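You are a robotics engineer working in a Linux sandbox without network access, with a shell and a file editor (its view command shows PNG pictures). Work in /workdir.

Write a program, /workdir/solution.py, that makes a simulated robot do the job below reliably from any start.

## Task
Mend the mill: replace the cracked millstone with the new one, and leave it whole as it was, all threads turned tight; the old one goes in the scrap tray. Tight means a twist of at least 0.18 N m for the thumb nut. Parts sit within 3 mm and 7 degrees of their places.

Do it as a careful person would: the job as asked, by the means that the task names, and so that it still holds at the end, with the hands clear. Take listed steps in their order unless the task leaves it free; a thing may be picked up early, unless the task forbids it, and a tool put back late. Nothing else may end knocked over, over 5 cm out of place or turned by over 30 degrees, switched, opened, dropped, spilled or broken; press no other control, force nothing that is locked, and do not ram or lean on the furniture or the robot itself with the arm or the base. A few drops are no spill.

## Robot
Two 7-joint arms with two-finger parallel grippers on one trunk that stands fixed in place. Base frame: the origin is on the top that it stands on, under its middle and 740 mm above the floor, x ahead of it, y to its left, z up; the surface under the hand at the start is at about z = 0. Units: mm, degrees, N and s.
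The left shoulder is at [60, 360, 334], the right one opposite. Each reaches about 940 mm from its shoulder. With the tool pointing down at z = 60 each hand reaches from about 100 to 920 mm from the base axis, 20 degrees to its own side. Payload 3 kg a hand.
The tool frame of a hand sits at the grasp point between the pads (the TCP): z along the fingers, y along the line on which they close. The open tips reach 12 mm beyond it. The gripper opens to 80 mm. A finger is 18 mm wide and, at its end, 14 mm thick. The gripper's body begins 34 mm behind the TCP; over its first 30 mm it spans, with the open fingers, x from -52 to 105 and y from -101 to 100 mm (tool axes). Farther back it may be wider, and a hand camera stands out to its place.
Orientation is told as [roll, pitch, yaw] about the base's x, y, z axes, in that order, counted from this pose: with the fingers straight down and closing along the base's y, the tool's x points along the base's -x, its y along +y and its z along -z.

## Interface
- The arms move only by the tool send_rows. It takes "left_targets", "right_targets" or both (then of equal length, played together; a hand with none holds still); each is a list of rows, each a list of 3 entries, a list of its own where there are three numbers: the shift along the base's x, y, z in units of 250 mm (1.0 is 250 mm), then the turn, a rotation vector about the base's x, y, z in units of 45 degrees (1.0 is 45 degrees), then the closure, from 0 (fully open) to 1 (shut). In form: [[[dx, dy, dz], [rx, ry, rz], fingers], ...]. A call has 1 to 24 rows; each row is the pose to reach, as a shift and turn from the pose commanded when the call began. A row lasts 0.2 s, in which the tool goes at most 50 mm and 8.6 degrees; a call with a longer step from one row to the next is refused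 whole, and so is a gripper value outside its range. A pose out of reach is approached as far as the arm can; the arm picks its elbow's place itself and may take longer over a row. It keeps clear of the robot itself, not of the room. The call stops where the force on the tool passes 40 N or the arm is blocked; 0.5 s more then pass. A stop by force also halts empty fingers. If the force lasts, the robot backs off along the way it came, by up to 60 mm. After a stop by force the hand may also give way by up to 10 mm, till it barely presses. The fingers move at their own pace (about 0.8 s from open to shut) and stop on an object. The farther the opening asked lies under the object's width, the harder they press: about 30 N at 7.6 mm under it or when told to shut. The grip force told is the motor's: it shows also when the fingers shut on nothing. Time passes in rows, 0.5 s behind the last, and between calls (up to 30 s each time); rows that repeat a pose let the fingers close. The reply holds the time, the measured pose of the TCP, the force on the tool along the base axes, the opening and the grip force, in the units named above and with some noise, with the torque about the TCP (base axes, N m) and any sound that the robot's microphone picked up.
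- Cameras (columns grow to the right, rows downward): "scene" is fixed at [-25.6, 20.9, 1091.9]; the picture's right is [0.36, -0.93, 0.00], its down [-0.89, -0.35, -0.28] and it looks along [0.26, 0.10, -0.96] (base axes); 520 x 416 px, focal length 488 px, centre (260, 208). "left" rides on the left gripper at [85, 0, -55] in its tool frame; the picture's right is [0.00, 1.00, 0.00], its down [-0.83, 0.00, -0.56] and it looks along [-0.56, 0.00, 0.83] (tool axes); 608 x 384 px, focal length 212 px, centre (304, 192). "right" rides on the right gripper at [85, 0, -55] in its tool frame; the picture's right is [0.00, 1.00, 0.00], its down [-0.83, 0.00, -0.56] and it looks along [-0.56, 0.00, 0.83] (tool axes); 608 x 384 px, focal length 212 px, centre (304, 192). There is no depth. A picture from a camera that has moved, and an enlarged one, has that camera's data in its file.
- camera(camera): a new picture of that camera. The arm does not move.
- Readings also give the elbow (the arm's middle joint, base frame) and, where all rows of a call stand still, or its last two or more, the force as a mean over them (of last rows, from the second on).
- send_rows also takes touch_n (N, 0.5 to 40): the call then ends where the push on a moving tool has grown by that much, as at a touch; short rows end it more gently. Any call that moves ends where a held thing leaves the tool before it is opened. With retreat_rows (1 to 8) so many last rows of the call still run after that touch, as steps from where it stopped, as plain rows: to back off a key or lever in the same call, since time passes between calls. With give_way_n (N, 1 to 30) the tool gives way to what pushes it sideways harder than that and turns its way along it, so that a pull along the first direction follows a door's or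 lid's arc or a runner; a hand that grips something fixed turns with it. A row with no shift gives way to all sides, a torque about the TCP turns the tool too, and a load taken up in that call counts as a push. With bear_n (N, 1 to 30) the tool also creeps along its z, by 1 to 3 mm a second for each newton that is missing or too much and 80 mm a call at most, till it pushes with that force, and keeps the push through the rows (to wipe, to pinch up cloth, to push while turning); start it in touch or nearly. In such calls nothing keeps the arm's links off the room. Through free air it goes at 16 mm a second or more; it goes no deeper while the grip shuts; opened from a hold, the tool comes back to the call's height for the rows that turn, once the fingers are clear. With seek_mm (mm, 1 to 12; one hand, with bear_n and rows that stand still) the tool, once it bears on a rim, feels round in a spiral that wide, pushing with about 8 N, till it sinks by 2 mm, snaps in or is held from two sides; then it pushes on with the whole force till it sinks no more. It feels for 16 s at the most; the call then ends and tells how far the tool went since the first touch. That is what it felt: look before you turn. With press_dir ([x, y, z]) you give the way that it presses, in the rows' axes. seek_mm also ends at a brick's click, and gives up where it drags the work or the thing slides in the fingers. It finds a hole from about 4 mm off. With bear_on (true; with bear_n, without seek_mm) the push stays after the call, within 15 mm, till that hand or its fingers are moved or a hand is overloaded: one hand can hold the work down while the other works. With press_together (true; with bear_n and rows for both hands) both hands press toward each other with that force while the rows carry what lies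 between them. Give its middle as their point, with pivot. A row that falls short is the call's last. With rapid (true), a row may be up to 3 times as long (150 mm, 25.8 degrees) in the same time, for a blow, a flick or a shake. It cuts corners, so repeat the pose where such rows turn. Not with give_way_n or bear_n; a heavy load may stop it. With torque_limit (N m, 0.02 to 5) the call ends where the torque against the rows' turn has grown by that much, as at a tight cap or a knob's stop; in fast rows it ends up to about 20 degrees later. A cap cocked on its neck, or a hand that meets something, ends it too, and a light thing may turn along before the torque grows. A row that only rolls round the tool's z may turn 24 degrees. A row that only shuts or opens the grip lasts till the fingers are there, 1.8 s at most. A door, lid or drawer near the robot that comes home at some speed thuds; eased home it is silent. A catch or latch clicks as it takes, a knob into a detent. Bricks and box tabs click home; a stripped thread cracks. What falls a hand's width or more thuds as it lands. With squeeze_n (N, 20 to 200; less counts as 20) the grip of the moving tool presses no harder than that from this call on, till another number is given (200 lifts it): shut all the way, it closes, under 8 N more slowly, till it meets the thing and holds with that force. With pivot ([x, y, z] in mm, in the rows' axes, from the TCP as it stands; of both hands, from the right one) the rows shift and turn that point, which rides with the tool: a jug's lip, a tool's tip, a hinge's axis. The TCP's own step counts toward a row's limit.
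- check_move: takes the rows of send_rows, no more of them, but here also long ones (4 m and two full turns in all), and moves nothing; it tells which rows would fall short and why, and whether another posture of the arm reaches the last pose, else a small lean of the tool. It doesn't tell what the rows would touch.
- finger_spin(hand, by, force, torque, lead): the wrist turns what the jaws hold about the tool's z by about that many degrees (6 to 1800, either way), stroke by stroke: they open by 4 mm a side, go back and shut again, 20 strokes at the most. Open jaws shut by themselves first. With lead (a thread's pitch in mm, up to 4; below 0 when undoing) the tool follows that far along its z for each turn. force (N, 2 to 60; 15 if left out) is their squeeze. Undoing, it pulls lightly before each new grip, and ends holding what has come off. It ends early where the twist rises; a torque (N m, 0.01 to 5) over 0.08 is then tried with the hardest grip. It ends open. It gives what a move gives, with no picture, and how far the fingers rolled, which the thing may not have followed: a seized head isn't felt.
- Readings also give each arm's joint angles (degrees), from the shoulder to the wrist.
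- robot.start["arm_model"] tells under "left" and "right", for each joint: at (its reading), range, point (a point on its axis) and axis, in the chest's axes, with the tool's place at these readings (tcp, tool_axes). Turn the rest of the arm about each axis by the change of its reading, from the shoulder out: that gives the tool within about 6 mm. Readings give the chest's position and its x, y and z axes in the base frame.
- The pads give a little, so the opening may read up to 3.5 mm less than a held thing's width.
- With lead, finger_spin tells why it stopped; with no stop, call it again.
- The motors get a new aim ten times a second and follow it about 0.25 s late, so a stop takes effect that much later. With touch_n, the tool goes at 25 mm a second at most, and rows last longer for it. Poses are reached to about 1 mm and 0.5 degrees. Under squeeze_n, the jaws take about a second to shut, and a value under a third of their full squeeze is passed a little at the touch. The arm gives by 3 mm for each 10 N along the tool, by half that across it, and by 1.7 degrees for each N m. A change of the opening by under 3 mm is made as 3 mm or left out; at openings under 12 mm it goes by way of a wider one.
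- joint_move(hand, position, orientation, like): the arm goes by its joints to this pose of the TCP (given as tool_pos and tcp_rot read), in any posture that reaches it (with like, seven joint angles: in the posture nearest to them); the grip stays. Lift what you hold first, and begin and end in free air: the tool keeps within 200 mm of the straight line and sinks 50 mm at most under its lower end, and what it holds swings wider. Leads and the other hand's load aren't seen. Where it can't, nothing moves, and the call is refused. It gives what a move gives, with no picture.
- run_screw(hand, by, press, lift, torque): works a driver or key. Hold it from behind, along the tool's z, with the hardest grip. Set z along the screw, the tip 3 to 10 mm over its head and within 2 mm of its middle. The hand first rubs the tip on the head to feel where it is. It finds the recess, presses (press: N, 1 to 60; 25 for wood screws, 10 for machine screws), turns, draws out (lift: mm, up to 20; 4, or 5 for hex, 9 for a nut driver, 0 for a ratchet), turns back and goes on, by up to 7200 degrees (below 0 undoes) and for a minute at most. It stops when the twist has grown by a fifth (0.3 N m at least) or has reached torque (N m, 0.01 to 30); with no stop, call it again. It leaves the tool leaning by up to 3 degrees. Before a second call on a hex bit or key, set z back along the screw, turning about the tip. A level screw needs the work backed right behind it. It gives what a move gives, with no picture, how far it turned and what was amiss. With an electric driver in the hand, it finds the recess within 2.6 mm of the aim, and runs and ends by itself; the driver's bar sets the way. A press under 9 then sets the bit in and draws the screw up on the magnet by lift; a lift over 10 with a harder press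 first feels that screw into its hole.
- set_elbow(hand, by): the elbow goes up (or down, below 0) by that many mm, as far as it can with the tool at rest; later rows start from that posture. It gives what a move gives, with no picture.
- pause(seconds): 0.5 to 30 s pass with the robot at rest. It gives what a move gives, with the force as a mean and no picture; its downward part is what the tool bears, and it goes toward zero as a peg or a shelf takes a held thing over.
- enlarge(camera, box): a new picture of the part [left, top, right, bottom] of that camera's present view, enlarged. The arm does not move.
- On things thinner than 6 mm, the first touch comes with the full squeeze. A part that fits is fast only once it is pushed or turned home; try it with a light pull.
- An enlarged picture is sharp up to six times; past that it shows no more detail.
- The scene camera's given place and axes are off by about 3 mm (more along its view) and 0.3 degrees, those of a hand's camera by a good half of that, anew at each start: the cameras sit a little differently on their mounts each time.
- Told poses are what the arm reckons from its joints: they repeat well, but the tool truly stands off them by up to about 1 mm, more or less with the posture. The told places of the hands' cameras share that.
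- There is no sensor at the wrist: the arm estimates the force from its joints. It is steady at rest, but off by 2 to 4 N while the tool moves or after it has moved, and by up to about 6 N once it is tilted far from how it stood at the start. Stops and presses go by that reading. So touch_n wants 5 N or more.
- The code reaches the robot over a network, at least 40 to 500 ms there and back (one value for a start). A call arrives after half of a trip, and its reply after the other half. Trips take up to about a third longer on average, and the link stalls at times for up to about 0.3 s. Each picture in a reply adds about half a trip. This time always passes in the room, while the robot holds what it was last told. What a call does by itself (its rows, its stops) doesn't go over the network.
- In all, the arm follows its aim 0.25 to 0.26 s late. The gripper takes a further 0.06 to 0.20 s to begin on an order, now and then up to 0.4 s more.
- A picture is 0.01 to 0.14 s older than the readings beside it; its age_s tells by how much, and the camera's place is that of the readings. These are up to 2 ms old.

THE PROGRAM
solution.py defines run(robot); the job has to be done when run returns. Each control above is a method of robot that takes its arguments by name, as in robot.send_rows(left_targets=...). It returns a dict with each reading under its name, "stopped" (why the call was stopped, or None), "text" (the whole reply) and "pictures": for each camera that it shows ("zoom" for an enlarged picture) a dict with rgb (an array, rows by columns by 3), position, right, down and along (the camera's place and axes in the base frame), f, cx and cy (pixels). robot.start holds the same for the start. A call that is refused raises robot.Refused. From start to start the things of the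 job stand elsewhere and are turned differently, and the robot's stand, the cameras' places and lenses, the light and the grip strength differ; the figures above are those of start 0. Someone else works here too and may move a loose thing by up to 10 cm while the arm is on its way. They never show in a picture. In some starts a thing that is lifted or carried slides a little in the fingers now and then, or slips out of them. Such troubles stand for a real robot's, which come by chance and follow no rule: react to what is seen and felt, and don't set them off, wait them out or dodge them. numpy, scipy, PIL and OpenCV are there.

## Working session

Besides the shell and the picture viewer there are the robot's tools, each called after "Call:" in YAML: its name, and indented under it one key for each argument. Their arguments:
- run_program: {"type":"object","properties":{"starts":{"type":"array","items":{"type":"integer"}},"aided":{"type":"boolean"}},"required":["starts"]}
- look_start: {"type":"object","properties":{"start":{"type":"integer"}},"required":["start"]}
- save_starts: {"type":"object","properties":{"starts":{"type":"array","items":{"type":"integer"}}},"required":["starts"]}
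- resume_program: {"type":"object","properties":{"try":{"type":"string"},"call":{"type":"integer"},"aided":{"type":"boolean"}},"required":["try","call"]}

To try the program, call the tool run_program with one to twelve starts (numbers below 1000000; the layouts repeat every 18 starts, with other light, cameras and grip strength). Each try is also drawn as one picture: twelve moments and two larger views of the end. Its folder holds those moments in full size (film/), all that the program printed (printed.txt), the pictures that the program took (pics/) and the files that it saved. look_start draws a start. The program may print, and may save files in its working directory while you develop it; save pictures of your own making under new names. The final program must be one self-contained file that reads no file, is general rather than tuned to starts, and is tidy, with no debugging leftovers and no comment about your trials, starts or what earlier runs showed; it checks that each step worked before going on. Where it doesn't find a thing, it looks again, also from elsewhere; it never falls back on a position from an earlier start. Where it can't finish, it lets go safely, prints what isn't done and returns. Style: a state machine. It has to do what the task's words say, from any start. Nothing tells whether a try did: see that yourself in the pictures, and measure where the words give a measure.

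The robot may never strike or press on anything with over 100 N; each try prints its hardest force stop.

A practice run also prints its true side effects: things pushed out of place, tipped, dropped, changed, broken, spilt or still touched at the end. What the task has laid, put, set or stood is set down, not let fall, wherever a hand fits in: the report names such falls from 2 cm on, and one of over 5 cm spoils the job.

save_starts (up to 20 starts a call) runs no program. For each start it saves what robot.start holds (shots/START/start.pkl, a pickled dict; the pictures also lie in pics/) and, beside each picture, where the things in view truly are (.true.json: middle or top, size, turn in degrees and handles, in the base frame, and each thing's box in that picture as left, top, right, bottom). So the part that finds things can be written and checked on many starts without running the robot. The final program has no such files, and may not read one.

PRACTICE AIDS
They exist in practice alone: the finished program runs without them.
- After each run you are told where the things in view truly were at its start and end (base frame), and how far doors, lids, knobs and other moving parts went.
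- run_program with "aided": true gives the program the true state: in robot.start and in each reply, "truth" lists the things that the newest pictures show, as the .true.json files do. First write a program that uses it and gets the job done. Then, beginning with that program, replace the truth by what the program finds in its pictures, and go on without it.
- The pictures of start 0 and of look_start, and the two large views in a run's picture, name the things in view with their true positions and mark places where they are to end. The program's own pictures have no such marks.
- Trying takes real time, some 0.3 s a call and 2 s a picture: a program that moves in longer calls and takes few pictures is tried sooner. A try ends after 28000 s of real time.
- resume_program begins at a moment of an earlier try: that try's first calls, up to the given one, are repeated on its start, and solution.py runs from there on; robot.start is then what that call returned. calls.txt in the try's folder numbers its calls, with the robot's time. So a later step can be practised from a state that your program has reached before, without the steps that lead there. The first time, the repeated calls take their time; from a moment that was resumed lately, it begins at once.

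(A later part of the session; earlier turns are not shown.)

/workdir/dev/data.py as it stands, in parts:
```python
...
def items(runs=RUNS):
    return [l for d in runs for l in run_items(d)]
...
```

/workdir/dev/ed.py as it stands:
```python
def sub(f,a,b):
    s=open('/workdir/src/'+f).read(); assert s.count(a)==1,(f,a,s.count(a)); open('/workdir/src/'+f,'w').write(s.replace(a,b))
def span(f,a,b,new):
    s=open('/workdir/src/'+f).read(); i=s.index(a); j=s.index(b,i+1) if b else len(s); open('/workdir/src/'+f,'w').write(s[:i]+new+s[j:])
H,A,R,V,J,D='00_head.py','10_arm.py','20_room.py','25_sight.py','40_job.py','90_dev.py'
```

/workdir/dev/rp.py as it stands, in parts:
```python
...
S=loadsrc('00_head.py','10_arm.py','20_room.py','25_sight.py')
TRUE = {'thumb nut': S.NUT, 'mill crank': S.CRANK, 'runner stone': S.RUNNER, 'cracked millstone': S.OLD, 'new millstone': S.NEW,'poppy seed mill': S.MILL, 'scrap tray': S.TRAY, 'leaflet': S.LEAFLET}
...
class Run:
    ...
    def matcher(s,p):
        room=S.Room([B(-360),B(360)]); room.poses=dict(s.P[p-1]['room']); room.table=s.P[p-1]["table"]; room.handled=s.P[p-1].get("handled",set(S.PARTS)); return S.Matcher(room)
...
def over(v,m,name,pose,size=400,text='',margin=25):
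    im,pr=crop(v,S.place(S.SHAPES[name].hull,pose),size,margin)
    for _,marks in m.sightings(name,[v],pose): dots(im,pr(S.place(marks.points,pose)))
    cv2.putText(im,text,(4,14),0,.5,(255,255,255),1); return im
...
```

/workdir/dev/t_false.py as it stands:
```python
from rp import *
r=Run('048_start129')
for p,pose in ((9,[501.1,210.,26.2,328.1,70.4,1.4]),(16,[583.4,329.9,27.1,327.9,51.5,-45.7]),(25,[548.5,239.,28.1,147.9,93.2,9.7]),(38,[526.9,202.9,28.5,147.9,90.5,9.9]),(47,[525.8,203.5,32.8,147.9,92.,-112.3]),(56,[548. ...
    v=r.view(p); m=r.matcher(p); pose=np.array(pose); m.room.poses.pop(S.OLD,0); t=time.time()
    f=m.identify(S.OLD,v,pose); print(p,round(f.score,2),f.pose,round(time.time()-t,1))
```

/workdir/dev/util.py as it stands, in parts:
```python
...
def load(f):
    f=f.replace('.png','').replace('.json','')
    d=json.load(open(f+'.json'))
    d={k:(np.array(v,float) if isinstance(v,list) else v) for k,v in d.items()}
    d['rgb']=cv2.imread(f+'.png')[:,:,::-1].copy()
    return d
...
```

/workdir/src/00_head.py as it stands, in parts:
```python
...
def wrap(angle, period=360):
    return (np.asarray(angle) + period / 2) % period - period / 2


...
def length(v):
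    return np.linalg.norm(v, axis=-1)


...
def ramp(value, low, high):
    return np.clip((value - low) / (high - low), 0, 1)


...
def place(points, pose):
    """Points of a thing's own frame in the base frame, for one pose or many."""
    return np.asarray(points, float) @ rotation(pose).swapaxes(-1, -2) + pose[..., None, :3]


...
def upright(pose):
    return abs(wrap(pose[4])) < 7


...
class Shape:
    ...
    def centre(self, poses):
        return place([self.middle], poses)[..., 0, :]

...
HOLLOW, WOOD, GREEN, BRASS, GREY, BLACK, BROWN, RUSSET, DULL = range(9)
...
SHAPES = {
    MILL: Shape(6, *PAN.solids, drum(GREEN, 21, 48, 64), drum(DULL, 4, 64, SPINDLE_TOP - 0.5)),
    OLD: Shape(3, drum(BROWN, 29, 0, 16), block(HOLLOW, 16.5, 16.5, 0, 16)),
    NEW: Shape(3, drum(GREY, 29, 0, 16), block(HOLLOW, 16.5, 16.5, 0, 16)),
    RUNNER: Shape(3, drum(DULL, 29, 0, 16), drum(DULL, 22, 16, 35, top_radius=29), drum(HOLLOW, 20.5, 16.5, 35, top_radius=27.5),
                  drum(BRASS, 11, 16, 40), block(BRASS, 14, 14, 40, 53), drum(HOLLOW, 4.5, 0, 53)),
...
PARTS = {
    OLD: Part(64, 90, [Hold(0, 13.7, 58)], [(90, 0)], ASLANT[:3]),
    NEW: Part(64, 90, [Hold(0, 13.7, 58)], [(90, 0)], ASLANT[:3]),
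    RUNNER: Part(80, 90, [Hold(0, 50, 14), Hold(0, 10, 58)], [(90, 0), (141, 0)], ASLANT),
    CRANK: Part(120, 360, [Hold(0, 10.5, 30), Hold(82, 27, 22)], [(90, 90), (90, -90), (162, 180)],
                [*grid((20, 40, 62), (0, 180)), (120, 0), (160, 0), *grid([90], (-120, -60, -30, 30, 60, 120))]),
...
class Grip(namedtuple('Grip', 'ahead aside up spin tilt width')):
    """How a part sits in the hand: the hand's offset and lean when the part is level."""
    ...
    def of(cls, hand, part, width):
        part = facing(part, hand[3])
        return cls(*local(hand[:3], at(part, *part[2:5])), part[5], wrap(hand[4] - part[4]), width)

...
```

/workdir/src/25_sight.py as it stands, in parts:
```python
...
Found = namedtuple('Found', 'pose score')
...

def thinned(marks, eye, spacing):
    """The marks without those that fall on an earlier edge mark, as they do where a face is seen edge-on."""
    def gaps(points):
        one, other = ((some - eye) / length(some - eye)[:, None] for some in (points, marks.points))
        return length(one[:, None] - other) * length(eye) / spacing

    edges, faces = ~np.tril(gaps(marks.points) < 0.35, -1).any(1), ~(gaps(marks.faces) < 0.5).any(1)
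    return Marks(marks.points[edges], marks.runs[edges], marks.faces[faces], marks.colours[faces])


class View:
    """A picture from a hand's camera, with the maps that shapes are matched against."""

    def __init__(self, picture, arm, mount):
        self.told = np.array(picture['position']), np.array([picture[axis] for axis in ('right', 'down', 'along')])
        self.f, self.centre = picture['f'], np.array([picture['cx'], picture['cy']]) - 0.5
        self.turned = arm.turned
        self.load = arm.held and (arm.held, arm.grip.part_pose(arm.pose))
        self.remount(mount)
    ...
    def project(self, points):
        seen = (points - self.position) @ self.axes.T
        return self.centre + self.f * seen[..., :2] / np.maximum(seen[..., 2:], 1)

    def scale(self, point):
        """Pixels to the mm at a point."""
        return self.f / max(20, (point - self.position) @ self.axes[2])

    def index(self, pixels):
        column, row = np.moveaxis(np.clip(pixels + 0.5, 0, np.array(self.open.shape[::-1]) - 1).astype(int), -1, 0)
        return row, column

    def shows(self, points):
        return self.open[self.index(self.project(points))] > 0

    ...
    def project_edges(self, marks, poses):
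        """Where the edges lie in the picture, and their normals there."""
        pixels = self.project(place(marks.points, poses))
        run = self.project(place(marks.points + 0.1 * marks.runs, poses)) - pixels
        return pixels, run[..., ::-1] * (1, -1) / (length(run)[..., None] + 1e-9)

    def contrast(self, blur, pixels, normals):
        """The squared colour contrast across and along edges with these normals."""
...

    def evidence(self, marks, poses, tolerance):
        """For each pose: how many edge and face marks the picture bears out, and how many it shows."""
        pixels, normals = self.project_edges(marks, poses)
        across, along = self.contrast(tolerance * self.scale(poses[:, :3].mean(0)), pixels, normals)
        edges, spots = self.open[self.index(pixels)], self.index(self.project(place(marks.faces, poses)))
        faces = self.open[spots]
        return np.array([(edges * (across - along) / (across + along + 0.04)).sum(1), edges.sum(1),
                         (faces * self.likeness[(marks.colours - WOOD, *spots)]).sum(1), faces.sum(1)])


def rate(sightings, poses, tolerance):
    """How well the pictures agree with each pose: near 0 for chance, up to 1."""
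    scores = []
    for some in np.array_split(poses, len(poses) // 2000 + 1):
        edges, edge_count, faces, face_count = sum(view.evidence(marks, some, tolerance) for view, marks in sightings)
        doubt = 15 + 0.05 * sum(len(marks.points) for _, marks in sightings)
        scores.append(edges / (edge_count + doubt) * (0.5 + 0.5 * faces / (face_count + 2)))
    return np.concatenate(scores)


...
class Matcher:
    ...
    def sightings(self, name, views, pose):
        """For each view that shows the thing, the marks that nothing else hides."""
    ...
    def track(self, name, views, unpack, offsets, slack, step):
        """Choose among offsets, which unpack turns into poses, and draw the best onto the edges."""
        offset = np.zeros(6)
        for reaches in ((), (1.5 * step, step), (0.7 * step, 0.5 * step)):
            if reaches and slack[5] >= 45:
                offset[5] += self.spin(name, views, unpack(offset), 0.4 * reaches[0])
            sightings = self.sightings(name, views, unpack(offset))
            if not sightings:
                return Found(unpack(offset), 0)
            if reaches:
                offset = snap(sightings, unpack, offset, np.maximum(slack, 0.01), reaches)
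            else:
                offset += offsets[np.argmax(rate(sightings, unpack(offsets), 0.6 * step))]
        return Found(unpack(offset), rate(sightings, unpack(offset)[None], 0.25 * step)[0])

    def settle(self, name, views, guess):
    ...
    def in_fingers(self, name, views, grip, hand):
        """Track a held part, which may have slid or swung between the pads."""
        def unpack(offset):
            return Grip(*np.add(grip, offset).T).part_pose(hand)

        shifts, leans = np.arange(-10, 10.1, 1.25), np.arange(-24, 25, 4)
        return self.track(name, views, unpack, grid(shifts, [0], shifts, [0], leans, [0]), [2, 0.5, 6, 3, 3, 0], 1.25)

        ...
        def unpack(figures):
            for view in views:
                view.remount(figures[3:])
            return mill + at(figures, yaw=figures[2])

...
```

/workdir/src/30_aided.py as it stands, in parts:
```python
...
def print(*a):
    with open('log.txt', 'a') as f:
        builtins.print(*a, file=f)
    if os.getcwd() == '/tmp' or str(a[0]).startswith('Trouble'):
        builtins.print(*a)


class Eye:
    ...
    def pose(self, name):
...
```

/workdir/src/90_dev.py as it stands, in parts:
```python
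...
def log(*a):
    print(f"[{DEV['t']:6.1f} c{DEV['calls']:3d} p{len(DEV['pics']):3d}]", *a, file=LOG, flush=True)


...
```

```bash
cd /workdir/dev; cat >> t_false.py <<'E'
    for view,marks in m.sightings(S.OLD,[v],f.pose):
        ev=view.evidence(marks,f.pose[None],0.5)[:,0]
        px,n=view.project_edges(marks,f.pose); a,b=view.contrast(0.5*view.scale(f.pose[:3]),px,n); w=np.maximum(0,(a-b)/(a+b+.04))
        print('     ',ev,np.linalg.eigvalsh((n.T*w)@n),np.linalg.eigvalsh(n.T@n))
E
OMP_NUM_THREADS=1 python t_false.py; grep -h "identify.*millstone 0.[3-9].*truetilt \(8\|9\)[0-9]" ../runs/0[234]*/log.txt | wc -l;  grep "\(identify\|check\).*millstone 0.[2-9].*truetilt \(7\|8\|9\|10\)[0-9] " ../runs/0[234]*/log.txt | cut -c1-220 | head -30
```

```text
9 0.3 [495.2 201.2  27.1 328.1  70.4 -64.7] 3.5
15
../runs/031_start161/log.txt:[ 296.6 c151 p 37]    identify cracked millstone 0.29 [471.  148.3  28.9 136.3  86.5 -28.3] ERR [215.  221.3   3.9] yaw 33.0 truetilt 90 2.5s
../runs/031_start161/log.txt:[ 296.6 c152 p 38]    identify cracked millstone 0.28 [479.  156.7  28.9 136.4  86.6 -31.1] ERR [223.  229.7   3.9] yaw 30.3 truetilt 90 2.5s
../runs/031_start161/log.txt:[ 318.0 c160 p 44]    identify cracked millstone 0.27 [ 500.8 -144.7   28.5  213.3   86.8    6.5] ERR [244.8 -71.7   3.5] yaw -35.3 truetilt 90 2.1s
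../runs/031_start161/log.txt:[ 318.0 c161 p 45]    identify cracked millstone 0.63 [258.1 -65.8  31.3 254.5  90.3 -67.8] ERR [2.1 7.2 6.3] yaw 21.7 truetilt 90 3.6s
../runs/031_start161/log.txt:[ 337.8 c164 p 46]    check cracked millstone 0.55 [258.5 -64.8  33.  254.4  90.  -70.2] ERR [2.5 8.2 8. ] yaw 19.3 truetilt 90 0.3s
../runs/031_start161/log.txt:[ 341.7 c167 p 47]    check cracked millstone 0.58 [258.1 -64.9  34.2 254.4  87.9 -95.1] ERR [2.1 8.1 9.2] yaw -5.6 truetilt 90 0.3s
../runs/031_start161/log.txt:[ 356.6 c178 p 50]    identify cracked millstone 0.57 [ 517.6 -168.4   30.    -2.4   89.7   11.2] ERR [-7.4  0.6  5. ] yaw 10.7 truetilt 90 2.7s
../runs/031_start161/log.txt:[ 356.6 c179 p 51]    check cracked millstone 0.58 [ 517.6 -168.4   30.6   -2.4   89.6   14.2] ERR [-7.4  0.6  5.6] yaw 13.8 truetilt 90 0.3s
../runs/031_start161/log.txt:[ 366.4 c182 p 52]    check cracked millstone 0.59 [ 515.7 -168.4   31.8   -2.1   89.8   15.1] ERR [-9.3  0.6  6.8] yaw 15.1 truetilt 90 0.3s
../runs/031_start161/log.txt:[ 378.5 c190 p 53]    check cracked millstone 0.57 [ 517.4 -168.3   30.6   -2.4   89.7  -12.7] ERR [-7.6  0.7  5.6] yaw -13.1 truetilt 90 0.3s
../runs/031_start161/log.txt:[ 385.2 c197 p 54]    check cracked millstone 0.59 [ 517.7 -168.6   30.2   -2.4   89.5  -42.9] ERR [-7.3  0.4  5.2] yaw -43.2 truetilt 90 0.3s
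../runs/031_start161/log.txt:[ 398.1 c206 p 55]    check cracked millstone 0.60 [ 515.6 -168.5   32.    -2.    89.8  -76.9] ERR [-9.4  0.5  7. ] yaw 13.1 truetilt 90 0.3s
../runs/031_start161/log.txt:[ 404.9 c213 p 56]    check cracked millstone 0.58 [ 515.7 -168.4   31.7   -1.9   89.8  -78.5] ERR [-9.3  0.6  6.7] yaw 11.5 truetilt 90 0.3s
../runs/031_start161/log.txt:[ 417.0 c221 p 57]    check cracked millstone 0.58 [ 517.6 -168.3   30.6   -2.3   89.7  -59.5] ERR [-7.4  0.7  5.6] yaw 30.2 truetilt 90 0.3s
../runs/031_start161/log.txt:[ 423.6 c228 p 58]    check cracked millstone 0.60 [ 517.6 -168.5   30.3   -2.4   89.5  -11.8] ERR [-7.4  0.5  5.3] yaw -12.2 truetilt 90 0.3s
../runs/031_start161/log.txt:[ 436.0 c236 p 59]    check cracked millstone 0.59 [ 515.6 -168.1   32.    -2.1   89.8   14.3] ERR [-9.4  0.9  7. ] yaw 14.3 truetilt 90 0.3s
../runs/031_start161/log.txt:[ 442.7 c243 p 60]    check cracked millstone 0.59 [ 515.7 -168.2   32.    -2.1   89.8   14.8] ERR [-9.3  0.8  7. ] yaw 14.7 truetilt 90 0.3s
../runs/031_start161/log.txt:[ 456.9 c253 p 61]    check cracked millstone 0.57 [ 516.7 -168.5   30.5   -2.3   89.5   -7.4] ERR [-7.3  0.5  5.5] yaw -7.7 truetilt 90 0.3s
../runs/031_start161/log.txt:[ 464.4 c261 p 62]    check cracked millstone 0.60 [ 514.7 -168.6   31.5   -2.3   92.6  -74.4] ERR [-9.3  0.4  6.5] yaw 16.3 truetilt 90 0.2s
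../runs/031_start161/log.txt:[ 476.6 c269 p 63]    check cracked millstone 0.60 [ 514.3 -168.5   32.    -2.2   89.8  -79.8] ERR [-9.7  0.5  7. ] yaw 11.0 truetilt 90 0.3s
../runs/031_start161/log.txt:[ 484.5 c277 p 64]    check cracked millstone 0.60 [ 513.7 -168.9   32.1   -1.9   89.8  -77.7] ERR [-9.3  0.1  7.1] yaw 13.4 truetilt 90 0.3s
../runs/040_start121/log.txt:[ 204.8 c130 p 23]    identify cracked millstone 0.36 [208.2 324.6  28.6 180.9  86.7  20.4] ERR [ 45.2 473.6   7.6] yaw -35.7 truetilt 90 2.5s
../runs/040_start121/log.txt:[ 204.8 c131 p 24]    identify cracked millstone 0.36 [208.2 324.5  28.6 180.9  86.7 -31.3] ERR [ 45.2 473.5   7.6] yaw 2.5 truetilt 90 2.7s
../runs/040_start121/log.txt:[ 204.8 c132 p 25]    identify cracked millstone 0.50 [464.7  86.8  26.4 301.1  72.  -52. ] ERR [301.7 235.8   5.4] yaw 12.1 truetilt 90 3.1s
../runs/040_start121/log.txt:[ 225.9 c137 p 28]    identify cracked millstone 0.44 [543.9 126.5  26.2 299.7  52.9  -0.9] ERR [380.9 275.5   5.2] yaw -28.2 truetilt 90 2.8s
../runs/040_start121/log.txt:[ 225.9 c138 p 29]    check cracked millstone 0.39 [542.1 124.2  25.7 301.1  52.   -0.3] ERR [379.1 273.2   4.7] yaw -26.2 truetilt 90 0.3s
../runs/040_start121/log.txt:[ 233.0 c141 p 30]    check cracked millstone 0.46 [550.4 129.2  25.6 301.   54.5 -20.5] ERR [387.4 278.2   4.6] yaw 43.5 truetilt 90 0.2s
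../runs/040_start121/log.txt:[ 233.0 c142 p 31]    check cracked millstone 0.48 [560.1 134.   24.9 302.4  54.4 -18.9] ERR [397.1 283.    3.9] yaw -43.5 truetilt 90 0.3s
../runs/040_start121/log.txt:[ 233.0 c143 p 32]    check cracked millstone 0.23 [564.8 136.8  24.8 301.9  54.3 -19.3] ERR [401.8 285.8   3.8] yaw -44.4 truetilt 90 0.3s
../runs/040_start121/log.txt:[ 233.0 c145 p 34]    identify cracked millstone 0.41 [643.2 184.   25.7 301.   54.2  14.2] ERR [480.2 333.    4.7] yaw -11.7 truetilt 90 2.7sTraceback (most recent call last):
  File "/workdir/dev/t_false.py", line 8, in <module>
    px,n=view.project_edges(marks,f.pose); a,b=view.contrast(0.5*view.scale(f.pose[:3]),px,n); w=np.maximum(0,(a-b)/(a+b+.04))
                                               ~~~~~~~~~~~~~^^^^^^^^^^^^^^^^^^^^^^^^^^^^^^^^^
  File "S", line 757, in contrast
cv2.error: OpenCV(4.12.0) /io/opencv/modules/imgproc/src/imgwarp.cpp:1821: error: (-215:Assertion failed) ((map1.type() == CV_32FC2 || map1.type() == CV_16SC2) && map2.empty()) || (map1.type() == CV_32FC1 && map2.type() == CV_32FC1) in function 'remap'
```

```bash
cd /workdir/dev; cat > t_feat.py <<'E'
from rp import *
import re,scipy.linalg as sl
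def centre_true(r,p,n):
    for l in r.P[:p][::-1]:
        for t in l['truth'] or []:
            if TRUE.get(t['name'])==n and 'centre' in t: return np.array(t['centre']),t.get('tilt',0)
    return None,0
out=[]
for d in sys.argv[2:]:
    try: r=Run(d)
    except Exception as e: continue
    seen=set()
    for l in open(r.d+'/log.txt'):
        g=re.match(r'\[.*p *(\d+)\]    (check|identify) (\D*) (-?\d\.\d\d) \[(.*?)\] ERR',l)
        if not g or g[3] not in S.PARTS or float(g[4])<.25 or g[1] in seen: continue
        p,n,sc=int(g[1]),g[3],float(g[4]); pose=np.array(g[5].split(),float); seen.add(g[1])
        c,tt=centre_true(r,p,n)
        if c is None: continue
        e=S.length(S.SHAPES[n].centre(pose)-c)
        if e<12 and tt<5 and S.upright(pose) and p%4: continue
        m=r.matcher(p); v=r.view(p); m.room.poses.pop(n,0)
        for view,marks in m.sightings(n,[v],pose):
            tol=.25*(S.SHAPES[n].spacing/2+.5)
            ev=view.evidence(marks,pose[None],tol)[:,0]
            px,nr=view.project_edges(marks,pose[None]); a,b=view.contrast(tol*view.scale(pose[:3]),px,nr); w=((a-b)/(a+b+.04))[0]; nr=nr[0]
            out.append(dict(run=d,p=p,n=n,old=sc,new=S.rate([(view,marks)],pose[None],tol)[0],e=e,tt=tt,tilt=pose[4],ev=ev,w=w,nr=nr,pose=pose))
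pickle.dump(out,open(sys.argv[1],'wb'))
E
cd ../runs; A=$(ls -d 030_* 031_*); B=$(ls -d 03[2-79]_* 04[0-8]_*); cd ../dev; (OMP_NUM_THREADS=1 python t_feat.py /tmp/fa.pkl $A) & OMP_NUM_THREADS=1 python t_feat.py /tmp/fb.pkl $B; wait; ls -la /tmp/f?.pkl
```

```text
-rw-r--r-- 1 agent agent 1003969 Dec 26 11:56 /tmp/fa.pkl
-rw-r--r-- 1 agent agent 1157126 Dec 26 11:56 /tmp/fb.pkl
```

```bash
cd /workdir/dev; python - <<'E'
import pickle,numpy as np,scipy.linalg as sl
np.set_printoptions(precision=2,suppress=True,linewidth=200)
D=pickle.load(open('/tmp/fa.pkl','rb'))+pickle.load(open('/tmp/fb.pkl','rb'))
for d in D:
    w,n=d['w'],d['nr']
    d['face']=d['ev'][2]/(d['ev'][3]+2)
    d['weak']=np.linalg.eigvalsh((n.T*w)@n)[0]
    d['ratio']=d['weak']/np.linalg.eigvalsh((n.T*w)@n)[1]
for n in sorted({d['n'] for d in D}):
    for lab,sel in (('true',lambda d:d['e']<12),('FALSE',lambda d:d['e']>25 and d['new']>.22)):
        X=[d for d in D if d['n']==n and sel(d)]
        if not X: continue
        print(n,lab,len(X))
        for k in ('new','face','weak','ratio'): print('    ',k,np.percentile([d[k] for d in X],[0,2,10,50,90,98,100]))
E
```

```text
cracked millstone true 104
     new [0.37 0.4  0.53 0.64 0.71 0.74 0.75]
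     face [0.6  0.62 0.83 0.95 0.96 0.96 0.96]
     weak [ 4.49  7.76  9.06 33.96 43.82 45.94 46.15]
     ratio [0.19 0.21 0.23 0.83 0.96 0.97 0.97]
cracked millstone FALSE 56
     new [0.22 0.22 0.23 0.27 0.32 0.39 0.4 ]
     face [0.   0.06 0.28 0.49 0.78 0.82 0.86]
     weak [-3.29 -2.76 -1.28 -0.12  0.8   2.23  2.68]
     ratio [-0.11 -0.08 -0.04 -0.    0.03  0.09  0.19]
crank true 143
     new [0.25 0.36 0.46 0.56 0.61 0.63 0.64]
     face [0.55 0.72 0.85 0.93 0.96 0.97 0.97]
     weak [ 7.19 12.81 16.94 26.72 35.03 37.89 41.41]
     ratio [0.18 0.22 0.26 0.41 0.54 0.62 0.75]
new millstone true 64
     new [0.43 0.44 0.54 0.64 0.71 0.75 0.76]
     face [0.48 0.63 0.74 0.93 0.95 0.95 0.96]
     weak [20.98 23.55 27.52 36.73 41.24 42.03 44.06]
     ratio [0.7  0.74 0.77 0.88 0.95 0.98 0.99]
new millstone FALSE 2
     new [0.28 0.29 0.31 0.45 0.59 0.62 0.63]
     face [0.   0.02 0.1  0.48 0.86 0.93 0.95]
     weak [-0.05  0.61  3.25 16.45 29.65 32.29 32.95]
     ratio [-0.    0.02  0.08  0.42  0.76  0.83  0.84]
runner stone true 106
     new [0.26 0.29 0.33 0.66 0.73 0.74 0.75]
     face [0.44 0.78 0.84 0.9  0.95 0.96 0.97]
     weak [  3.26   9.43  11.35  92.05 113.14 116.95 117.7 ]
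     ratio [0.05 0.22 0.37 0.85 0.97 0.99 0.99]
runner stone FALSE 11
     new [0.23 0.23 0.25 0.29 0.31 0.31 0.31]
     face [0.54 0.56 0.64 0.74 0.8  0.92 0.95]
     weak [-3.57 -2.98 -0.64  7.88  9.12  9.17  9.18]
     ratio [-0.06 -0.05 -0.02  0.18  0.21  0.41  0.46]
thumb nut true 70
     new [0.25 0.34 0.38 0.53 0.6  0.63 0.64]
     face [0.24 0.3  0.56 0.92 0.95 0.95 0.96]
     weak [14.58 15.73 19.3  29.69 33.87 40.7  49.48]
     ratio [0.29 0.37 0.6  0.86 0.94 0.96 0.98]
```

```bash
cd /workdir/dev; python - <<'E'
import pickle,numpy as np,scipy.linalg as sl
np.set_printoptions(precision=2,suppress=True,linewidth=200)
D=pickle.load(open('/tmp/fa.pkl','rb'))+pickle.load(open('/tmp/fb.pkl','rb'))
for d in D:
    w,n=d['w'],d['nr']; e=np.linalg.eigvalsh((n.T*w)@n); d['ratio']=e[0]/e[1]
for n in sorted({d['n'] for d in D}):
    print(n,np.percentile([d['new']-d['old'] for d in D if d['n']==n and d['e']<12],[0,5,50,95,100]))
for d in D:
    if d['e']<12 and (d['new']<.36 or d['ratio']<.19) or d['e']>25 and d['new']>.25 and d['ratio']>.08: print(d['run'],d['p'],d['n'],f"old {d['old']:.2f} new {d['new']:.2f} e {d['e']:.0f} tilt {d['tilt']:.0f}/{d['tt']:.0f} ratio {d['ratio']:.2f}",d['pose'][:3])
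E
```

```text
cracked millstone [-0.06 -0.03  0.    0.04  0.18]
crank [-0.09 -0.02  0.01  0.07  0.11]
new millstone [-0.03 -0.01  0.01  0.04  0.08]
runner stone [-0.14 -0.07  0.02  0.34  0.5 ]
thumb nut [-0.06 -0.03 -0.    0.13  0.21]
030_start118 48 thumb nut old 0.37 new 0.34 e 1 tilt -0/0 ratio 0.78 [123.9  98.2  -0. ]
031_start144 96 thumb nut old 0.36 new 0.34 e 0 tilt -0/0 ratio 0.81 [ 430.4 -117.7   -0. ]
031_start145 25 new millstone old 0.59 new 0.63 e 27 tilt 0/0 ratio 0.84 [283.1 288.7  -0. ]
031_start148 28 runner stone old 0.32 new 0.30 e 9 tilt 147/90 ratio 0.56 [743.  -13.6  44.2]
031_start148 81 runner stone old 0.39 new 0.32 e 8 tilt 147/90 ratio 0.41 [740.4  -5.5  46.1]
031_start148 84 runner stone old 0.41 new 0.34 e 9 tilt 145/90 ratio 0.42 [739.2  -6.   46.7]
031_start148 87 runner stone old 0.33 new 0.30 e 37 tilt 90/90 ratio 0.18 [750.4  -9.   29.1]
031_start148 89 runner stone old 0.32 new 0.30 e 36 tilt 90/90 ratio 0.20 [750.5  -9.   29.4]
031_start148 92 runner stone old 0.43 new 0.33 e 9 tilt 135/90 ratio 0.46 [735.1  -5.5  43.6]
031_start148 93 runner stone old 0.40 new 0.35 e 9 tilt 135/90 ratio 0.42 [735.8  -6.   43. ]
031_start148 96 runner stone old 0.40 new 0.33 e 9 tilt 141/90 ratio 0.42 [736.5  -8.   44.9]
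031_start148 98 runner stone old 0.38 new 0.34 e 9 tilt 141/90 ratio 0.43 [736.8  -7.8  44.6]
031_start148 101 runner stone old 0.35 new 0.30 e 36 tilt 90/90 ratio 0.21 [750.7  -9.   28. ]
031_start148 103 runner stone old 0.35 new 0.31 e 36 tilt 90/90 ratio 0.19 [750.7  -9.   28.1]
031_start148 108 runner stone old 0.36 new 0.31 e 9 tilt 138/90 ratio 0.33 [735.9  -4.4  44. ]
031_start148 118 runner stone old 0.31 new 0.26 e 9 tilt 148/90 ratio 0.45 [742.6 -14.7  42.9]
031_start148 123 runner stone old 0.31 new 0.30 e 11 tilt 144/90 ratio 0.49 [741.8 -18.2  44.8]
031_start148 132 runner stone old 0.34 new 0.31 e 7 tilt 100/90 ratio 0.57 [730.1  -7.8  27.5]
031_start148 137 runner stone old 0.31 new 0.31 e 37 tilt 88/90 ratio 0.18 [748.9 -13.4  27.1]
031_start148 156 thumb nut old 0.37 new 0.33 e 1 tilt -0/0 ratio 0.86 [497.4 -28.6  -0. ]
031_start151 51 crank old 0.29 new 0.31 e 1 tilt 159/159 ratio 0.75 [159.8 -72.9  18. ]
031_start151 55 crank old 0.44 new 0.35 e 1 tilt 156/159 ratio 0.27 [159.9 -74.7  16.3]
035_start161 38 runner stone old 0.49 new 0.35 e 11 tilt 140/0 ratio 0.50 [442.5 -40.2  59.4]
037_start161 19 runner stone old 0.38 new 0.29 e 5 tilt 141/0 ratio 0.49 [440.5 -35.9  65. ]
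037_start161 21 runner stone old 0.43 new 0.33 e 10 tilt 141/0 ratio 0.59 [442.1 -39.6  60.9]
037_start161 22 runner stone old 0.32 new 0.33 e 12 tilt 144/0 ratio 0.49 [442.4 -40.7  59.6]
039_start147 18 crank old 0.29 new 0.25 e 4 tilt 94/80 ratio 0.18 [304.3 250.4  13.6]
040_start121 25 cracked millstone old 0.50 new 0.37 e 382 tilt 72/90 ratio 0.09 [464.7  86.8  26.4]
040_start126 48 thumb nut old 0.26 new 0.25 e 6 tilt 194/0 ratio 0.71 [448.6 -52.2  26. ]
040_start143 20 runner stone old 0.31 new 0.28 e 2 tilt 90/90 ratio 0.05 [368.5 -22.7  27.5]
048_start129 86 cracked millstone old 0.26 new 0.44 e 5 tilt 18/18 ratio 0.19 [300.7  73.5  57.6]
```

```bash
cd /workdir; PYTHONPATH=dev python - <<'E'
from ed import *
span(V,'    def evidence(self, marks, poses, tolerance):','def rate(sightings','''    def support(self, marks, poses, tolerance):
        """For each pose and edge mark: how far the picture bears it out, whether it shows it, and its normal there."""
        pixels, normals = self.project_edges(marks, poses)
        across, along = self.contrast(tolerance * self.scale(poses[:, :3].mean(0)), pixels, normals)
        shown = self.open[self.index(pixels)]
        return shown * (across - along) / (across + along + 0.04), shown, normals

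    def evidence(self, marks, poses, tolerance):
        """For each pose: how many edge and face marks the picture bears out, and how many it shows."""
        borne_out, edges, _ = self.support(marks, poses, tolerance)
        spots = self.index(self.project(place(marks.faces, poses)))
        faces = self.open[spots]
        return np.array([borne_out.sum(1), edges.sum(1), (faces * self.likeness[(marks.colours - WOOD, *spots)]).sum(1), faces.sum(1)])

    def spread(self, marks, pose, tolerance):
        """How evenly the edges that are borne out run in all directions: 0 where they form one straight line, up to 1."""
        borne_out, _, normals = (values[0] for values in self.support(marks, pose[None], tolerance))
        least, most = np.linalg.eigvalsh((normals.T * borne_out) @ normals)
        return least / max(most, 1)


''')
sub(V,'''        return Found(unpack(offset), rate(sightings, unpack(offset)[None], 0.25 * step)[0])
''','''        pose = unpack(offset)
        spread = max(view.spread(marks, pose, 0.25 * step) for view, marks in sightings) if name in PARTS else 1
        return Found(pose, rate(sightings, pose[None], 0.25 * step)[0] * ramp(spread, 0.03, 0.15))
''')
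E
grep -n "def rate" -B3 -A3 src/25_sight.py; cd dev; sed -i '6,$d' t_false.py; cat > t_fing.py <<'E'
from rp import *
import re,collections
res=collections.defaultdict(list)
for d in sys.argv[1:]:
    r=Run(d)
    for l in open(r.d+'/log.txt'):
        g=re.match(r'\[.*p *(\d+)\]    in_fingers (\D*) (-?\d\.\d\d) \[(.*?)\] -> \[(.*?)\]',l)
        if not g: continue
        p,n,sc=int(g[1]),g[2],float(g[3]); grip=S.Grip(*np.array(g[4].split(),float)); old=np.array(g[5].split(),float)
        m=r.matcher(p); v=r.view(p); hand=r.P[p-1]['pose']; f=m.in_fingers(n,[v],grip,hand)
        new=np.array(S.Grip.of(hand,f.pose,grip.width)); dd=S.wrap(new-old)
        res[n].append((sc,f.score,S.length(dd[:3]),abs(dd[3]),abs(dd[4])))
        if f.score<.33 or S.length(dd[:3])>1.5: print(d,p,n,sc,round(f.score,2),dd)
for k,v in res.items():
    v=np.array(v); print(k,len(v),'old',np.percentile(v[:,0]*100,[0,10,50]),'new',np.percentile(v[:,1]*100,[0,10,50]),'d',v[:,2:].max(0))
E
(OMP_NUM_THREADS=1 python t_false.py; OMP_NUM_THREADS=1 python t_fing.py $(cd ../runs; ls -d 040_*)) & (OMP_NUM_THREADS=1 timeout 550 python t_checks.py 030_start111 040_start118 031_start144 2>&1 | tail -30 > /tmp/b.txt); wait; cat /tmp/b.txt
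```

```text
134-        return least / max(most, 1)
135-
136-
137:def rate(sightings, poses, tolerance):
138-    """How well the pictures agree with each pose: near 0 for chance, up to 1."""
139-    scores = []
140-    for some in np.array_split(poses, len(poses) // 2000 + 1):
9 0.13 [522.2 217.9  29.2 139.3  99.3  34.5] 3.0
16 0.05 [615.2 311.2  27.1  56.2  92.9  34. ] 3.0
25 0.0 [543.6 231.2  28.6 148.   93.3  32.1] 3.0
38 0.09 [504.7 206.4  28.3 321.5  97.5  -6.8] 3.0
47 0.15 [509.9 217.5  27.4 326.2  76.2  44.9] 3.2
56 0.11 [526.5  67.2  29.7 219.6  82.5 -27.8] 2.6
3 0.05 [295.4 342.8  28.2  42.7  94.4 -59.6] 3.1
8 0.06 [132.8 345.9  26.6 294.4  67.3  31.9] 3.1
6 0.67 [302.5  70.2  58.3 233.7  17.5  14.1] 4.2
040_start118 51 thumb nut 0.33 0.31 [-0.  -0.   0.1  0.1 -0.   0. ]
040_start126 57 thumb nut 0.39 0.45 [ 1.7  0.1 -0.6 -0.  -2.   0. ]
040_start128 10 thumb nut 0.33 0.33 [ 0.  0.  0. -0.  0.  0.]
040_start129 52 new millstone 0.3 0.45 [ 0.2 -0.1  3.7  1.1 -9.3  0. ]
040_start137 67 thumb nut 0.35 0.29 [-1.4  0.   0.7  0.   4.7  0. ]
040_start143 72 crank 0.37 0.43 [ 1.6 -0.1 -1.3  0.4 -3.3  0. ]
thumb nut 39 old [33.  35.8 48. ] new [29.2 34.5 47.7] d [1.8 0.1 4.7]
crank 33 old [37.  46.8 58. ] new [40.5 48.  58.6] d [2.1 0.4 3.3]
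runner stone 33 old [53. 55. 57.] new [54.6 57.3 60.1] d [0.1 1.4 0.1]
cracked millstone 14 old [50.  57.  61.5] new [43.  57.5 63. ] d [0.2 0.5 0.3]
new millstone 77 old [27.  50.2 57. ] new [36.9 52.9 59.2] d [3.7 1.1 9.3]
040_start118 50 thumb nut 0.36 0.32 0.32 [124.3  98.1  -0.  276.1  -0.   -0. ] True
031_start144 96 thumb nut 0.36 0.34 0.34 [ 430.4 -117.7   -0.     7.    -0.    -0. ] True
('thumb nut', np.True_) 6 plain [40.7 40.9 52.7] doubted [39.9 40.3 50.3] dz [-0.8 -0.1  0.9]
('thumb nut', np.False_) 13 plain [32.  34.6 50.8] doubted [32.  34.6 50.8] dz [-0.  0.  0.]
('crank', np.True_) 9 plain [57.8 59.3 61.9] doubted [57.5 57.7 61.7] dz [1.  1.1 1.4]
('crank', np.False_) 10 plain [53.  54.8 59.1] doubted [53.  54.8 59.1] dz [-0. -0. -0.]
('runner stone', np.True_) 6 plain [63.1 64.9 67.6] doubted [62.4 63.8 67.1] dz [-0.4  0.1  0.4]
('runner stone', np.False_) 10 plain [61.8 63.1 72.1] doubted [61.8 63.1 72.1] dz [-0.5 -0.5 -0.5]
('cracked millstone', np.True_) 4 plain [73.4 73.4 73.5] doubted [72.2 72.6 73.4] dz [-1.8 -1.1 -1. ]
('scrap tray', np.False_) 8 plain [41.1 42.4 59.1] doubted [41.1 42.4 58.8] dz [-0. -0.  0.]
('cracked millstone', np.False_) 9 plain [61.9 62.8 64.8] doubted [61.9 62.8 64.8] dz [-0. -0. -0.]
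('new millstone', np.False_) 11 plain [50.7 51.  61. ] doubted [50.7 51.  61. ] dz [-0. -0. -0.]
('new millstone', np.True_) 3 plain [59.  59.6 61.9] doubted [59.  59.6 61.9] dz [-2.2 -1.  -0.3]
```

```bash
cd /workdir/dev; sed -i 's/^out=\[\]$/out=[]\nif os.environ.get("NOTHIN"): S.thinned=lambda m,e,s:m/' t_feat.py; cd ../runs; A=$(ls -d 030_* 031_*); B=$(ls -d 03[2-79]_* 04[0-8]_*); cd ../dev; (NOTHIN=1 OMP_NUM_THREADS=1 python t_feat.py /tmp/ga.pkl $A) & NOTHIN=1 OMP_NUM_THREADS=1 python t_feat.py /tmp/gb.pkl $B; wait; python - <<'E'
import pickle,numpy as np,scipy.linalg as sl
np.set_printoptions(precision=2,suppress=True,linewidth=200)
D=pickle.load(open('/tmp/ga.pkl','rb'))+pickle.load(open('/tmp/gb.pkl','rb'))
for d in D:
    w,n=d['w'],d['nr']; e=np.linalg.eigvalsh((n.T*w)@n); d['ratio']=e[0]/e[1]
for n in sorted({d['n'] for d in D}):
    for lab,sel in (('true',lambda d:d['e']<12),('FALSE',lambda d:d['e']>45 and d['new']>.22)):
        X=[d for d in D if d['n']==n and sel(d)]
        if not X: continue
        print(n,lab,len(X))
        for k in ('new','ratio'): print('    ',k,np.percentile([d[k] for d in X],[0,2,10,50,90,98,100]))
E
```

```text
cracked millstone true 104
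     new [0.38 0.41 0.53 0.64 0.7  0.72 0.72]
     ratio [0.12 0.13 0.21 0.86 0.95 0.97 0.98]
cracked millstone FALSE 114
     new [0.25 0.26 0.27 0.35 0.46 0.5  0.53]
     ratio [-0.06 -0.04 -0.02 -0.    0.02  0.12  0.13]
crank true 143
     new [0.28 0.39 0.46 0.56 0.6  0.62 0.63]
     ratio [0.08 0.13 0.26 0.4  0.53 0.69 0.74]
new millstone true 64
     new [0.43 0.44 0.54 0.63 0.7  0.72 0.73]
     ratio [0.69 0.72 0.76 0.9  0.96 0.98 0.98]
new millstone FALSE 3
     new [0.29 0.29 0.29 0.31 0.43 0.46 0.47]
     ratio [-0.02 -0.02 -0.02 -0.01 -0.   -0.   -0.  ]
runner stone true 106
     new [0.28 0.3  0.38 0.64 0.7  0.73 0.73]
     ratio [0.03 0.21 0.3  0.8  0.95 0.97 0.99]
runner stone FALSE 25
     new [0.24 0.25 0.25 0.36 0.53 0.58 0.58]
     ratio [-0.07 -0.06 -0.05 -0.01  0.02  0.33  0.6 ]
thumb nut true 70
     new [0.27 0.34 0.37 0.52 0.58 0.6  0.63]
     ratio [0.34 0.37 0.6  0.89 0.96 0.99 0.99]
```

```bash
cd /workdir/dev; python - <<'E'
import pickle,numpy as np
np.set_printoptions(precision=1,suppress=True,linewidth=200)
L=lambda a:{(d['run'],d['p']):d for f in a for d in pickle.load(open(f,'rb')) if d['n']=='thumb nut' and d['e']<12}
A,B=L(['/tmp/fa.pkl','/tmp/fb.pkl']),L(['/tmp/ga.pkl','/tmp/gb.pkl'])
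for k in sorted(A,key=lambda k:A[k]['new'])[:14]: print(k,round(B[k]['new'],2),B[k]['ev'],'->',round(A[k]['new'],2),A[k]['ev'])
E
```

```text
('040_start126', 48) 0.27 [ 46.4 142.   47.3  52. ] -> 0.25 [ 39.6 128.   35.   37. ]
('031_start148', 156) 0.36 [ 69.4 112.   18.5  45. ] -> 0.33 [ 65.9 107.   11.5  37. ]
('031_start144', 96) 0.36 [ 72.6 114.   15.8  46. ] -> 0.34 [ 68.5 106.   10.   39. ]
('030_start118', 48) 0.37 [ 68.8 111.   20.   46. ] -> 0.34 [ 66.1 105.   12.   38. ]
('034_start156', 39) 0.39 [ 66.1 143.   51.4  53. ] -> 0.37 [ 55.2 121.   27.7  29. ]
('031_start144', 92) 0.4 [ 75.4 117.   22.2  47. ] -> 0.37 [ 68.6 109.   17.7  41. ]
('043_start124', 4) 0.39 [ 70.7 106.   16.2  40. ] -> 0.38 [67.6 98.  13.2 37. ]
('034_start156', 38) 0.34 [ 53.9 122.   42.6  51. ] -> 0.38 [38.8 76.  14.  14. ]
('031_start156', 12) 0.41 [ 70.7 146.   55.   55. ] -> 0.4 [ 66.6 139.   37.   37. ]
('034_start156', 36) 0.35 [ 63.3 145.   47.8  55. ] -> 0.41 [50.  94.  13.8 14. ]
('030_start141', 52) 0.41 [ 65.5 113.   32.4  46. ] -> 0.42 [ 63.6 106.   26.3  38. ]
('040_start126', 47) 0.45 [ 62.1 116.   57.   57. ] -> 0.43 [51.1 95.  23.  23. ]
('040_start116', 68) 0.44 [ 77.6 114.   25.8  46. ] -> 0.43 [ 74.1 107.   19.5  39. ]
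('040_start126', 60) 0.44 [ 73.4 111.   27.2  45. ] -> 0.43 [ 70.9 107.   22.1  38. ]
```

```bash
cd /workdir; PYTHONPATH=dev python - <<'E'
from ed import *
span(V,'def thinned(marks, eye, spacing):','class View:','''def thinned(marks, eye, spacing):
    """The marks without those edge marks that fall on one another, as they do where a face is seen edge-on."""
    sights = (marks.points - eye) / length(marks.points - eye)[:, None]
    keep = ~np.tril(length(sights[:, None] - sights) * length(eye) < 0.35 * spacing, -1).any(1)
    return marks._replace(points=marks.points[keep], runs=marks.runs[keep])


''')
E
cd dev; (OMP_NUM_THREADS=1 python t_false.py; OMP_NUM_THREADS=1 python t_fing.py $(cd ../runs; ls -d 040_*)) & (OMP_NUM_THREADS=1 timeout 550 python t_checks.py 030_start111 040_start118 031_start144 2>&1 | tail -30 > /tmp/b.txt); wait; cat /tmp/b.txt; python mkresume.py 040_start129 130
```

```text
9 0.12 [497.  232.6  28.6 -14.6 101.7  44.9] 3.7
16 0.06 [615.2 311.2  27.1  56.2  92.9  34. ] 3.3
25 0.02 [514.3 235.9   9.4  73.5  19.7  26.2] 3.4
38 0.09 [504.7 206.4  28.3 321.5  97.5  -6.8] 3.3
47 0.15 [509.9 217.5  27.4 326.2  76.2  44.9] 3.2
56 0.11 [520.9  46.9  28.9  39.9  95.   20.1] 2.7
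3 0.05 [295.4 342.8  28.2  42.7  94.4 -59.6] 3.2
8 0.04 [132.9 338.3  26.5 309.   66.2   8.1] 3.1
6 0.64 [302.5  70.2  58.3 233.7  17.5  14.1] 4.2
040_start129 52 new millstone 0.3 0.44 [ 0.2 -0.1  3.7  1.1 -9.3  0. ]
040_start137 67 thumb nut 0.35 0.22 [-1.3 -0.   0.7  0.   4.3  0. ]
thumb nut 39 old [33.  35.8 48. ] new [22.2 36.  48.3] d [1.4 0.1 4.3]
crank 33 old [37.  46.8 58. ] new [34.5 47.5 59.1] d [0.6 0.5 0.5]
runner stone 33 old [53. 55. 57.] new [53.7 55.  57.7] d [0.1 1.4 0.1]
cracked millstone 14 old [50.  57.  61.5] new [43.  57.5 63. ] d [0.2 0.5 0.3]
new millstone 77 old [27.  50.2 57. ] new [35.6 52.9 59.2] d [3.7 1.1 9.3]
040_start118 50 thumb nut 0.36 0.36 0.36 [124.3  98.1  -0.  276.1  -0.   -0. ] True
031_start144 96 thumb nut 0.36 0.36 0.36 [ 430.4 -117.7   -0.     7.    -0.    -0. ] True
('thumb nut', np.True_) 6 plain [43.  43.2 51.9] doubted [42.1 42.7 49.5] dz [-0.8 -0.1  0.9]
('thumb nut', np.False_) 13 plain [35.8 36.6 51.4] doubted [35.8 36.6 51.4] dz [-0.  0.  0.]
('crank', np.True_) 9 plain [57.7 58.7 61.1] doubted [56.7 57.5 60.4] dz [1.  1.1 1.4]
('crank', np.False_) 10 plain [53.2 55.1 59.2] doubted [53.2 55.1 59.2] dz [-0. -0. -0.]
('runner stone', np.True_) 6 plain [61.7 63.7 66.8] doubted [61.  62.7 66.1] dz [-0.4  0.1  0.4]
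('runner stone', np.False_) 10 plain [61.4 61.7 69.3] doubted [61.4 61.7 69.3] dz [-0.5 -0.5 -0.5]
('cracked millstone', np.True_) 4 plain [73.4 73.4 73.5] doubted [72.2 72.6 73.4] dz [-1.8 -1.1 -1. ]
('scrap tray', np.False_) 8 plain [41.1 42.4 59.1] doubted [41.1 42.4 58.8] dz [-0. -0.  0.]
('cracked millstone', np.False_) 9 plain [62.1 62.3 64.4] doubted [62.1 62.3 64.4] dz [-0. -0. -0.]
('new millstone', np.False_) 11 plain [50.7 51.  61. ] doubted [50.7 51.  61. ] dz [-0. -0. -0.]
('new millstone', np.True_) 3 plain [59.  59.6 61.9] doubted [59.  59.6 61.9] dz [-2.2 -1.  -0.3]
decide 130 {'part': 'cracked millstone', 'fitting': False, 'studied': True, 'tight': False} ['mill', 'leaflet', 'scrap tray', 'new millstone', 'thumb nut', 'crank', 'runner stone', 'cracked millstone'] []
```

```bash
cd /workdir/dev; grep "p 6[678]\]" ../runs/040_start137/log.txt | cut -c1-220; python - <<'E'
from rp import *
import re
r=Run('040_start137'); p=67; n=S.NUT
l=[l for l in open(r.d+'/log.txt') if 'p 67]    in_fingers' in l][0]
g=re.match(r'\[.*p *(\d+)\]    in_fingers (\D*) (-?\d\.\d\d) \[(.*?)\] -> \[(.*?)\]',l)
grip=S.Grip(*np.array(g[4].split(),float)); m=r.matcher(p); v=r.view(p); hand=r.P[p-1]['pose']; ims=[]
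th=S.thinned
for t in (th,lambda m,e,s:m):
    S.thinned=t
    for k in range(4):
        gg=grip._replace(ahead=grip.ahead+.3*k); f=m.in_fingers(n,[v],gg,hand); print(round(f.score,2),np.array(S.Grip.of(hand,f.pose,30)))
        if k==0: ims.append(over(v,m,n,f.pose,500,'',20))
cv2.imwrite('/workdir/m.png',np.hstack(ims))
E
```

```text
[ 466.6 c294 p 66]    check thumb nut 0.36 [506.4 -98.6  21.9  22.  186.3  -0. ] ERR [-1.6 -0.6 21.9] yaw 0.0 truetilt 180 0.3s
[ 466.6 c294 p 66] LIFT thumb nut 
[ 470.4 c297 p 67]    in_fingers thumb nut 0.35 [  1.6   0.    8.2  -3.6 156.3  30. ] -> [  2.6  -0.1   7.1  -3.7 151.   30. ] ERR [-1.4 -0.6 22.4] yaw -0.0 truetilt 180 0.2s
[ 470.4 c297 p 67] SET_ASIDE thumb nut 
[ 475.6 c299 p 67]    travel of 600 () cost 171 [ 316.4 -186.9   18.5   65.7   50.     0. ] Grip 1.0s
[ 478.3 c301 p 67]    stop send_rows stopped in row 6 (right hand): the force on the tool changed by as much as was asked; the commanded pose now l [ 316.6 -187.2   21.4] 28.6
[ 480.6 c304 p 68]    check thumb nut 0.15 [ 321.7 -187.9   20.9   74.1  -99.6   -3.7] ERR [-3.3 -4.9 16.9] yaw 0.4 truetilt 69 0.3s
0.22 [  1.3  -0.1   7.8  -3.7 155.3  30. ]
0.22 [  1.2  -0.1   7.9  -3.7 155.7  30. ]
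0.22 [  1.4  -0.1   7.8  -3.7 155.3  30. ]
0.22 [  1.2  -0.1   7.9  -3.7 155.7  30. ]
0.35 [  2.6  -0.1   7.1  -3.7 151.   30. ]
0.35 [  2.7  -0.1   7.1  -3.7 151.   30. ]
0.35 [  2.8  -0.1   7.1  -3.6 151.   30. ]
0.37 [  2.8  -0.2   7.   -3.6 150.1  30. ]
```

Call:
resume_program:
  try: "040_start129"
  call: 130
  aided: true

```text
start 129: the program ran to its end; ended at 619 s after 204 calls; force stops 0; side effects: none; picture: runs/049_start129/film.png
truly, at the start (base frame, mm): new millstone middle [436.0, 79.0, 8.0], turned -119.0 degrees; runner stone middle [325.0, 99.0, 107.0], turned -135.0 degrees; mill crank middle [298.0, 71.0, 142.0], turned -135.0 degrees; thumb nut middle [325.0, 99.0, 145.0], turned -135.0 degrees; cracked millstone middle [325.0, 99.0, 72.0], turned -135.0 degrees; scrap tray top [251.0, -70.0, 4.0], turned -147.0 degrees; leaflet middle [672.0, 251.0, 133.0], turned -122.0 degrees
truly, at the end (base frame, mm): new millstone middle [326.0, 99.0, 72.0], turned -46.0 degrees; runner stone middle [325.0, 99.0, 106.0], turned -135.0 degrees; mill crank middle [297.0, 72.0, 142.0], turned -136.0 degrees; thumb nut middle [325.0, 99.0, 145.0], turned -125.0 degrees; cracked millstone middle [252.0, -74.0, 12.0], turned -54.0 degrees; scrap tray top [251.0, -70.0, 4.0], turned -147.0 degrees; scrap tray middle [251.0, -70.0, 15.0], turned -147.0 degrees; poppy seed mill middle [317.0, 108.0, 75.0], turned -135.0 degrees
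done True t=618 pics 48 gap 228 []
```

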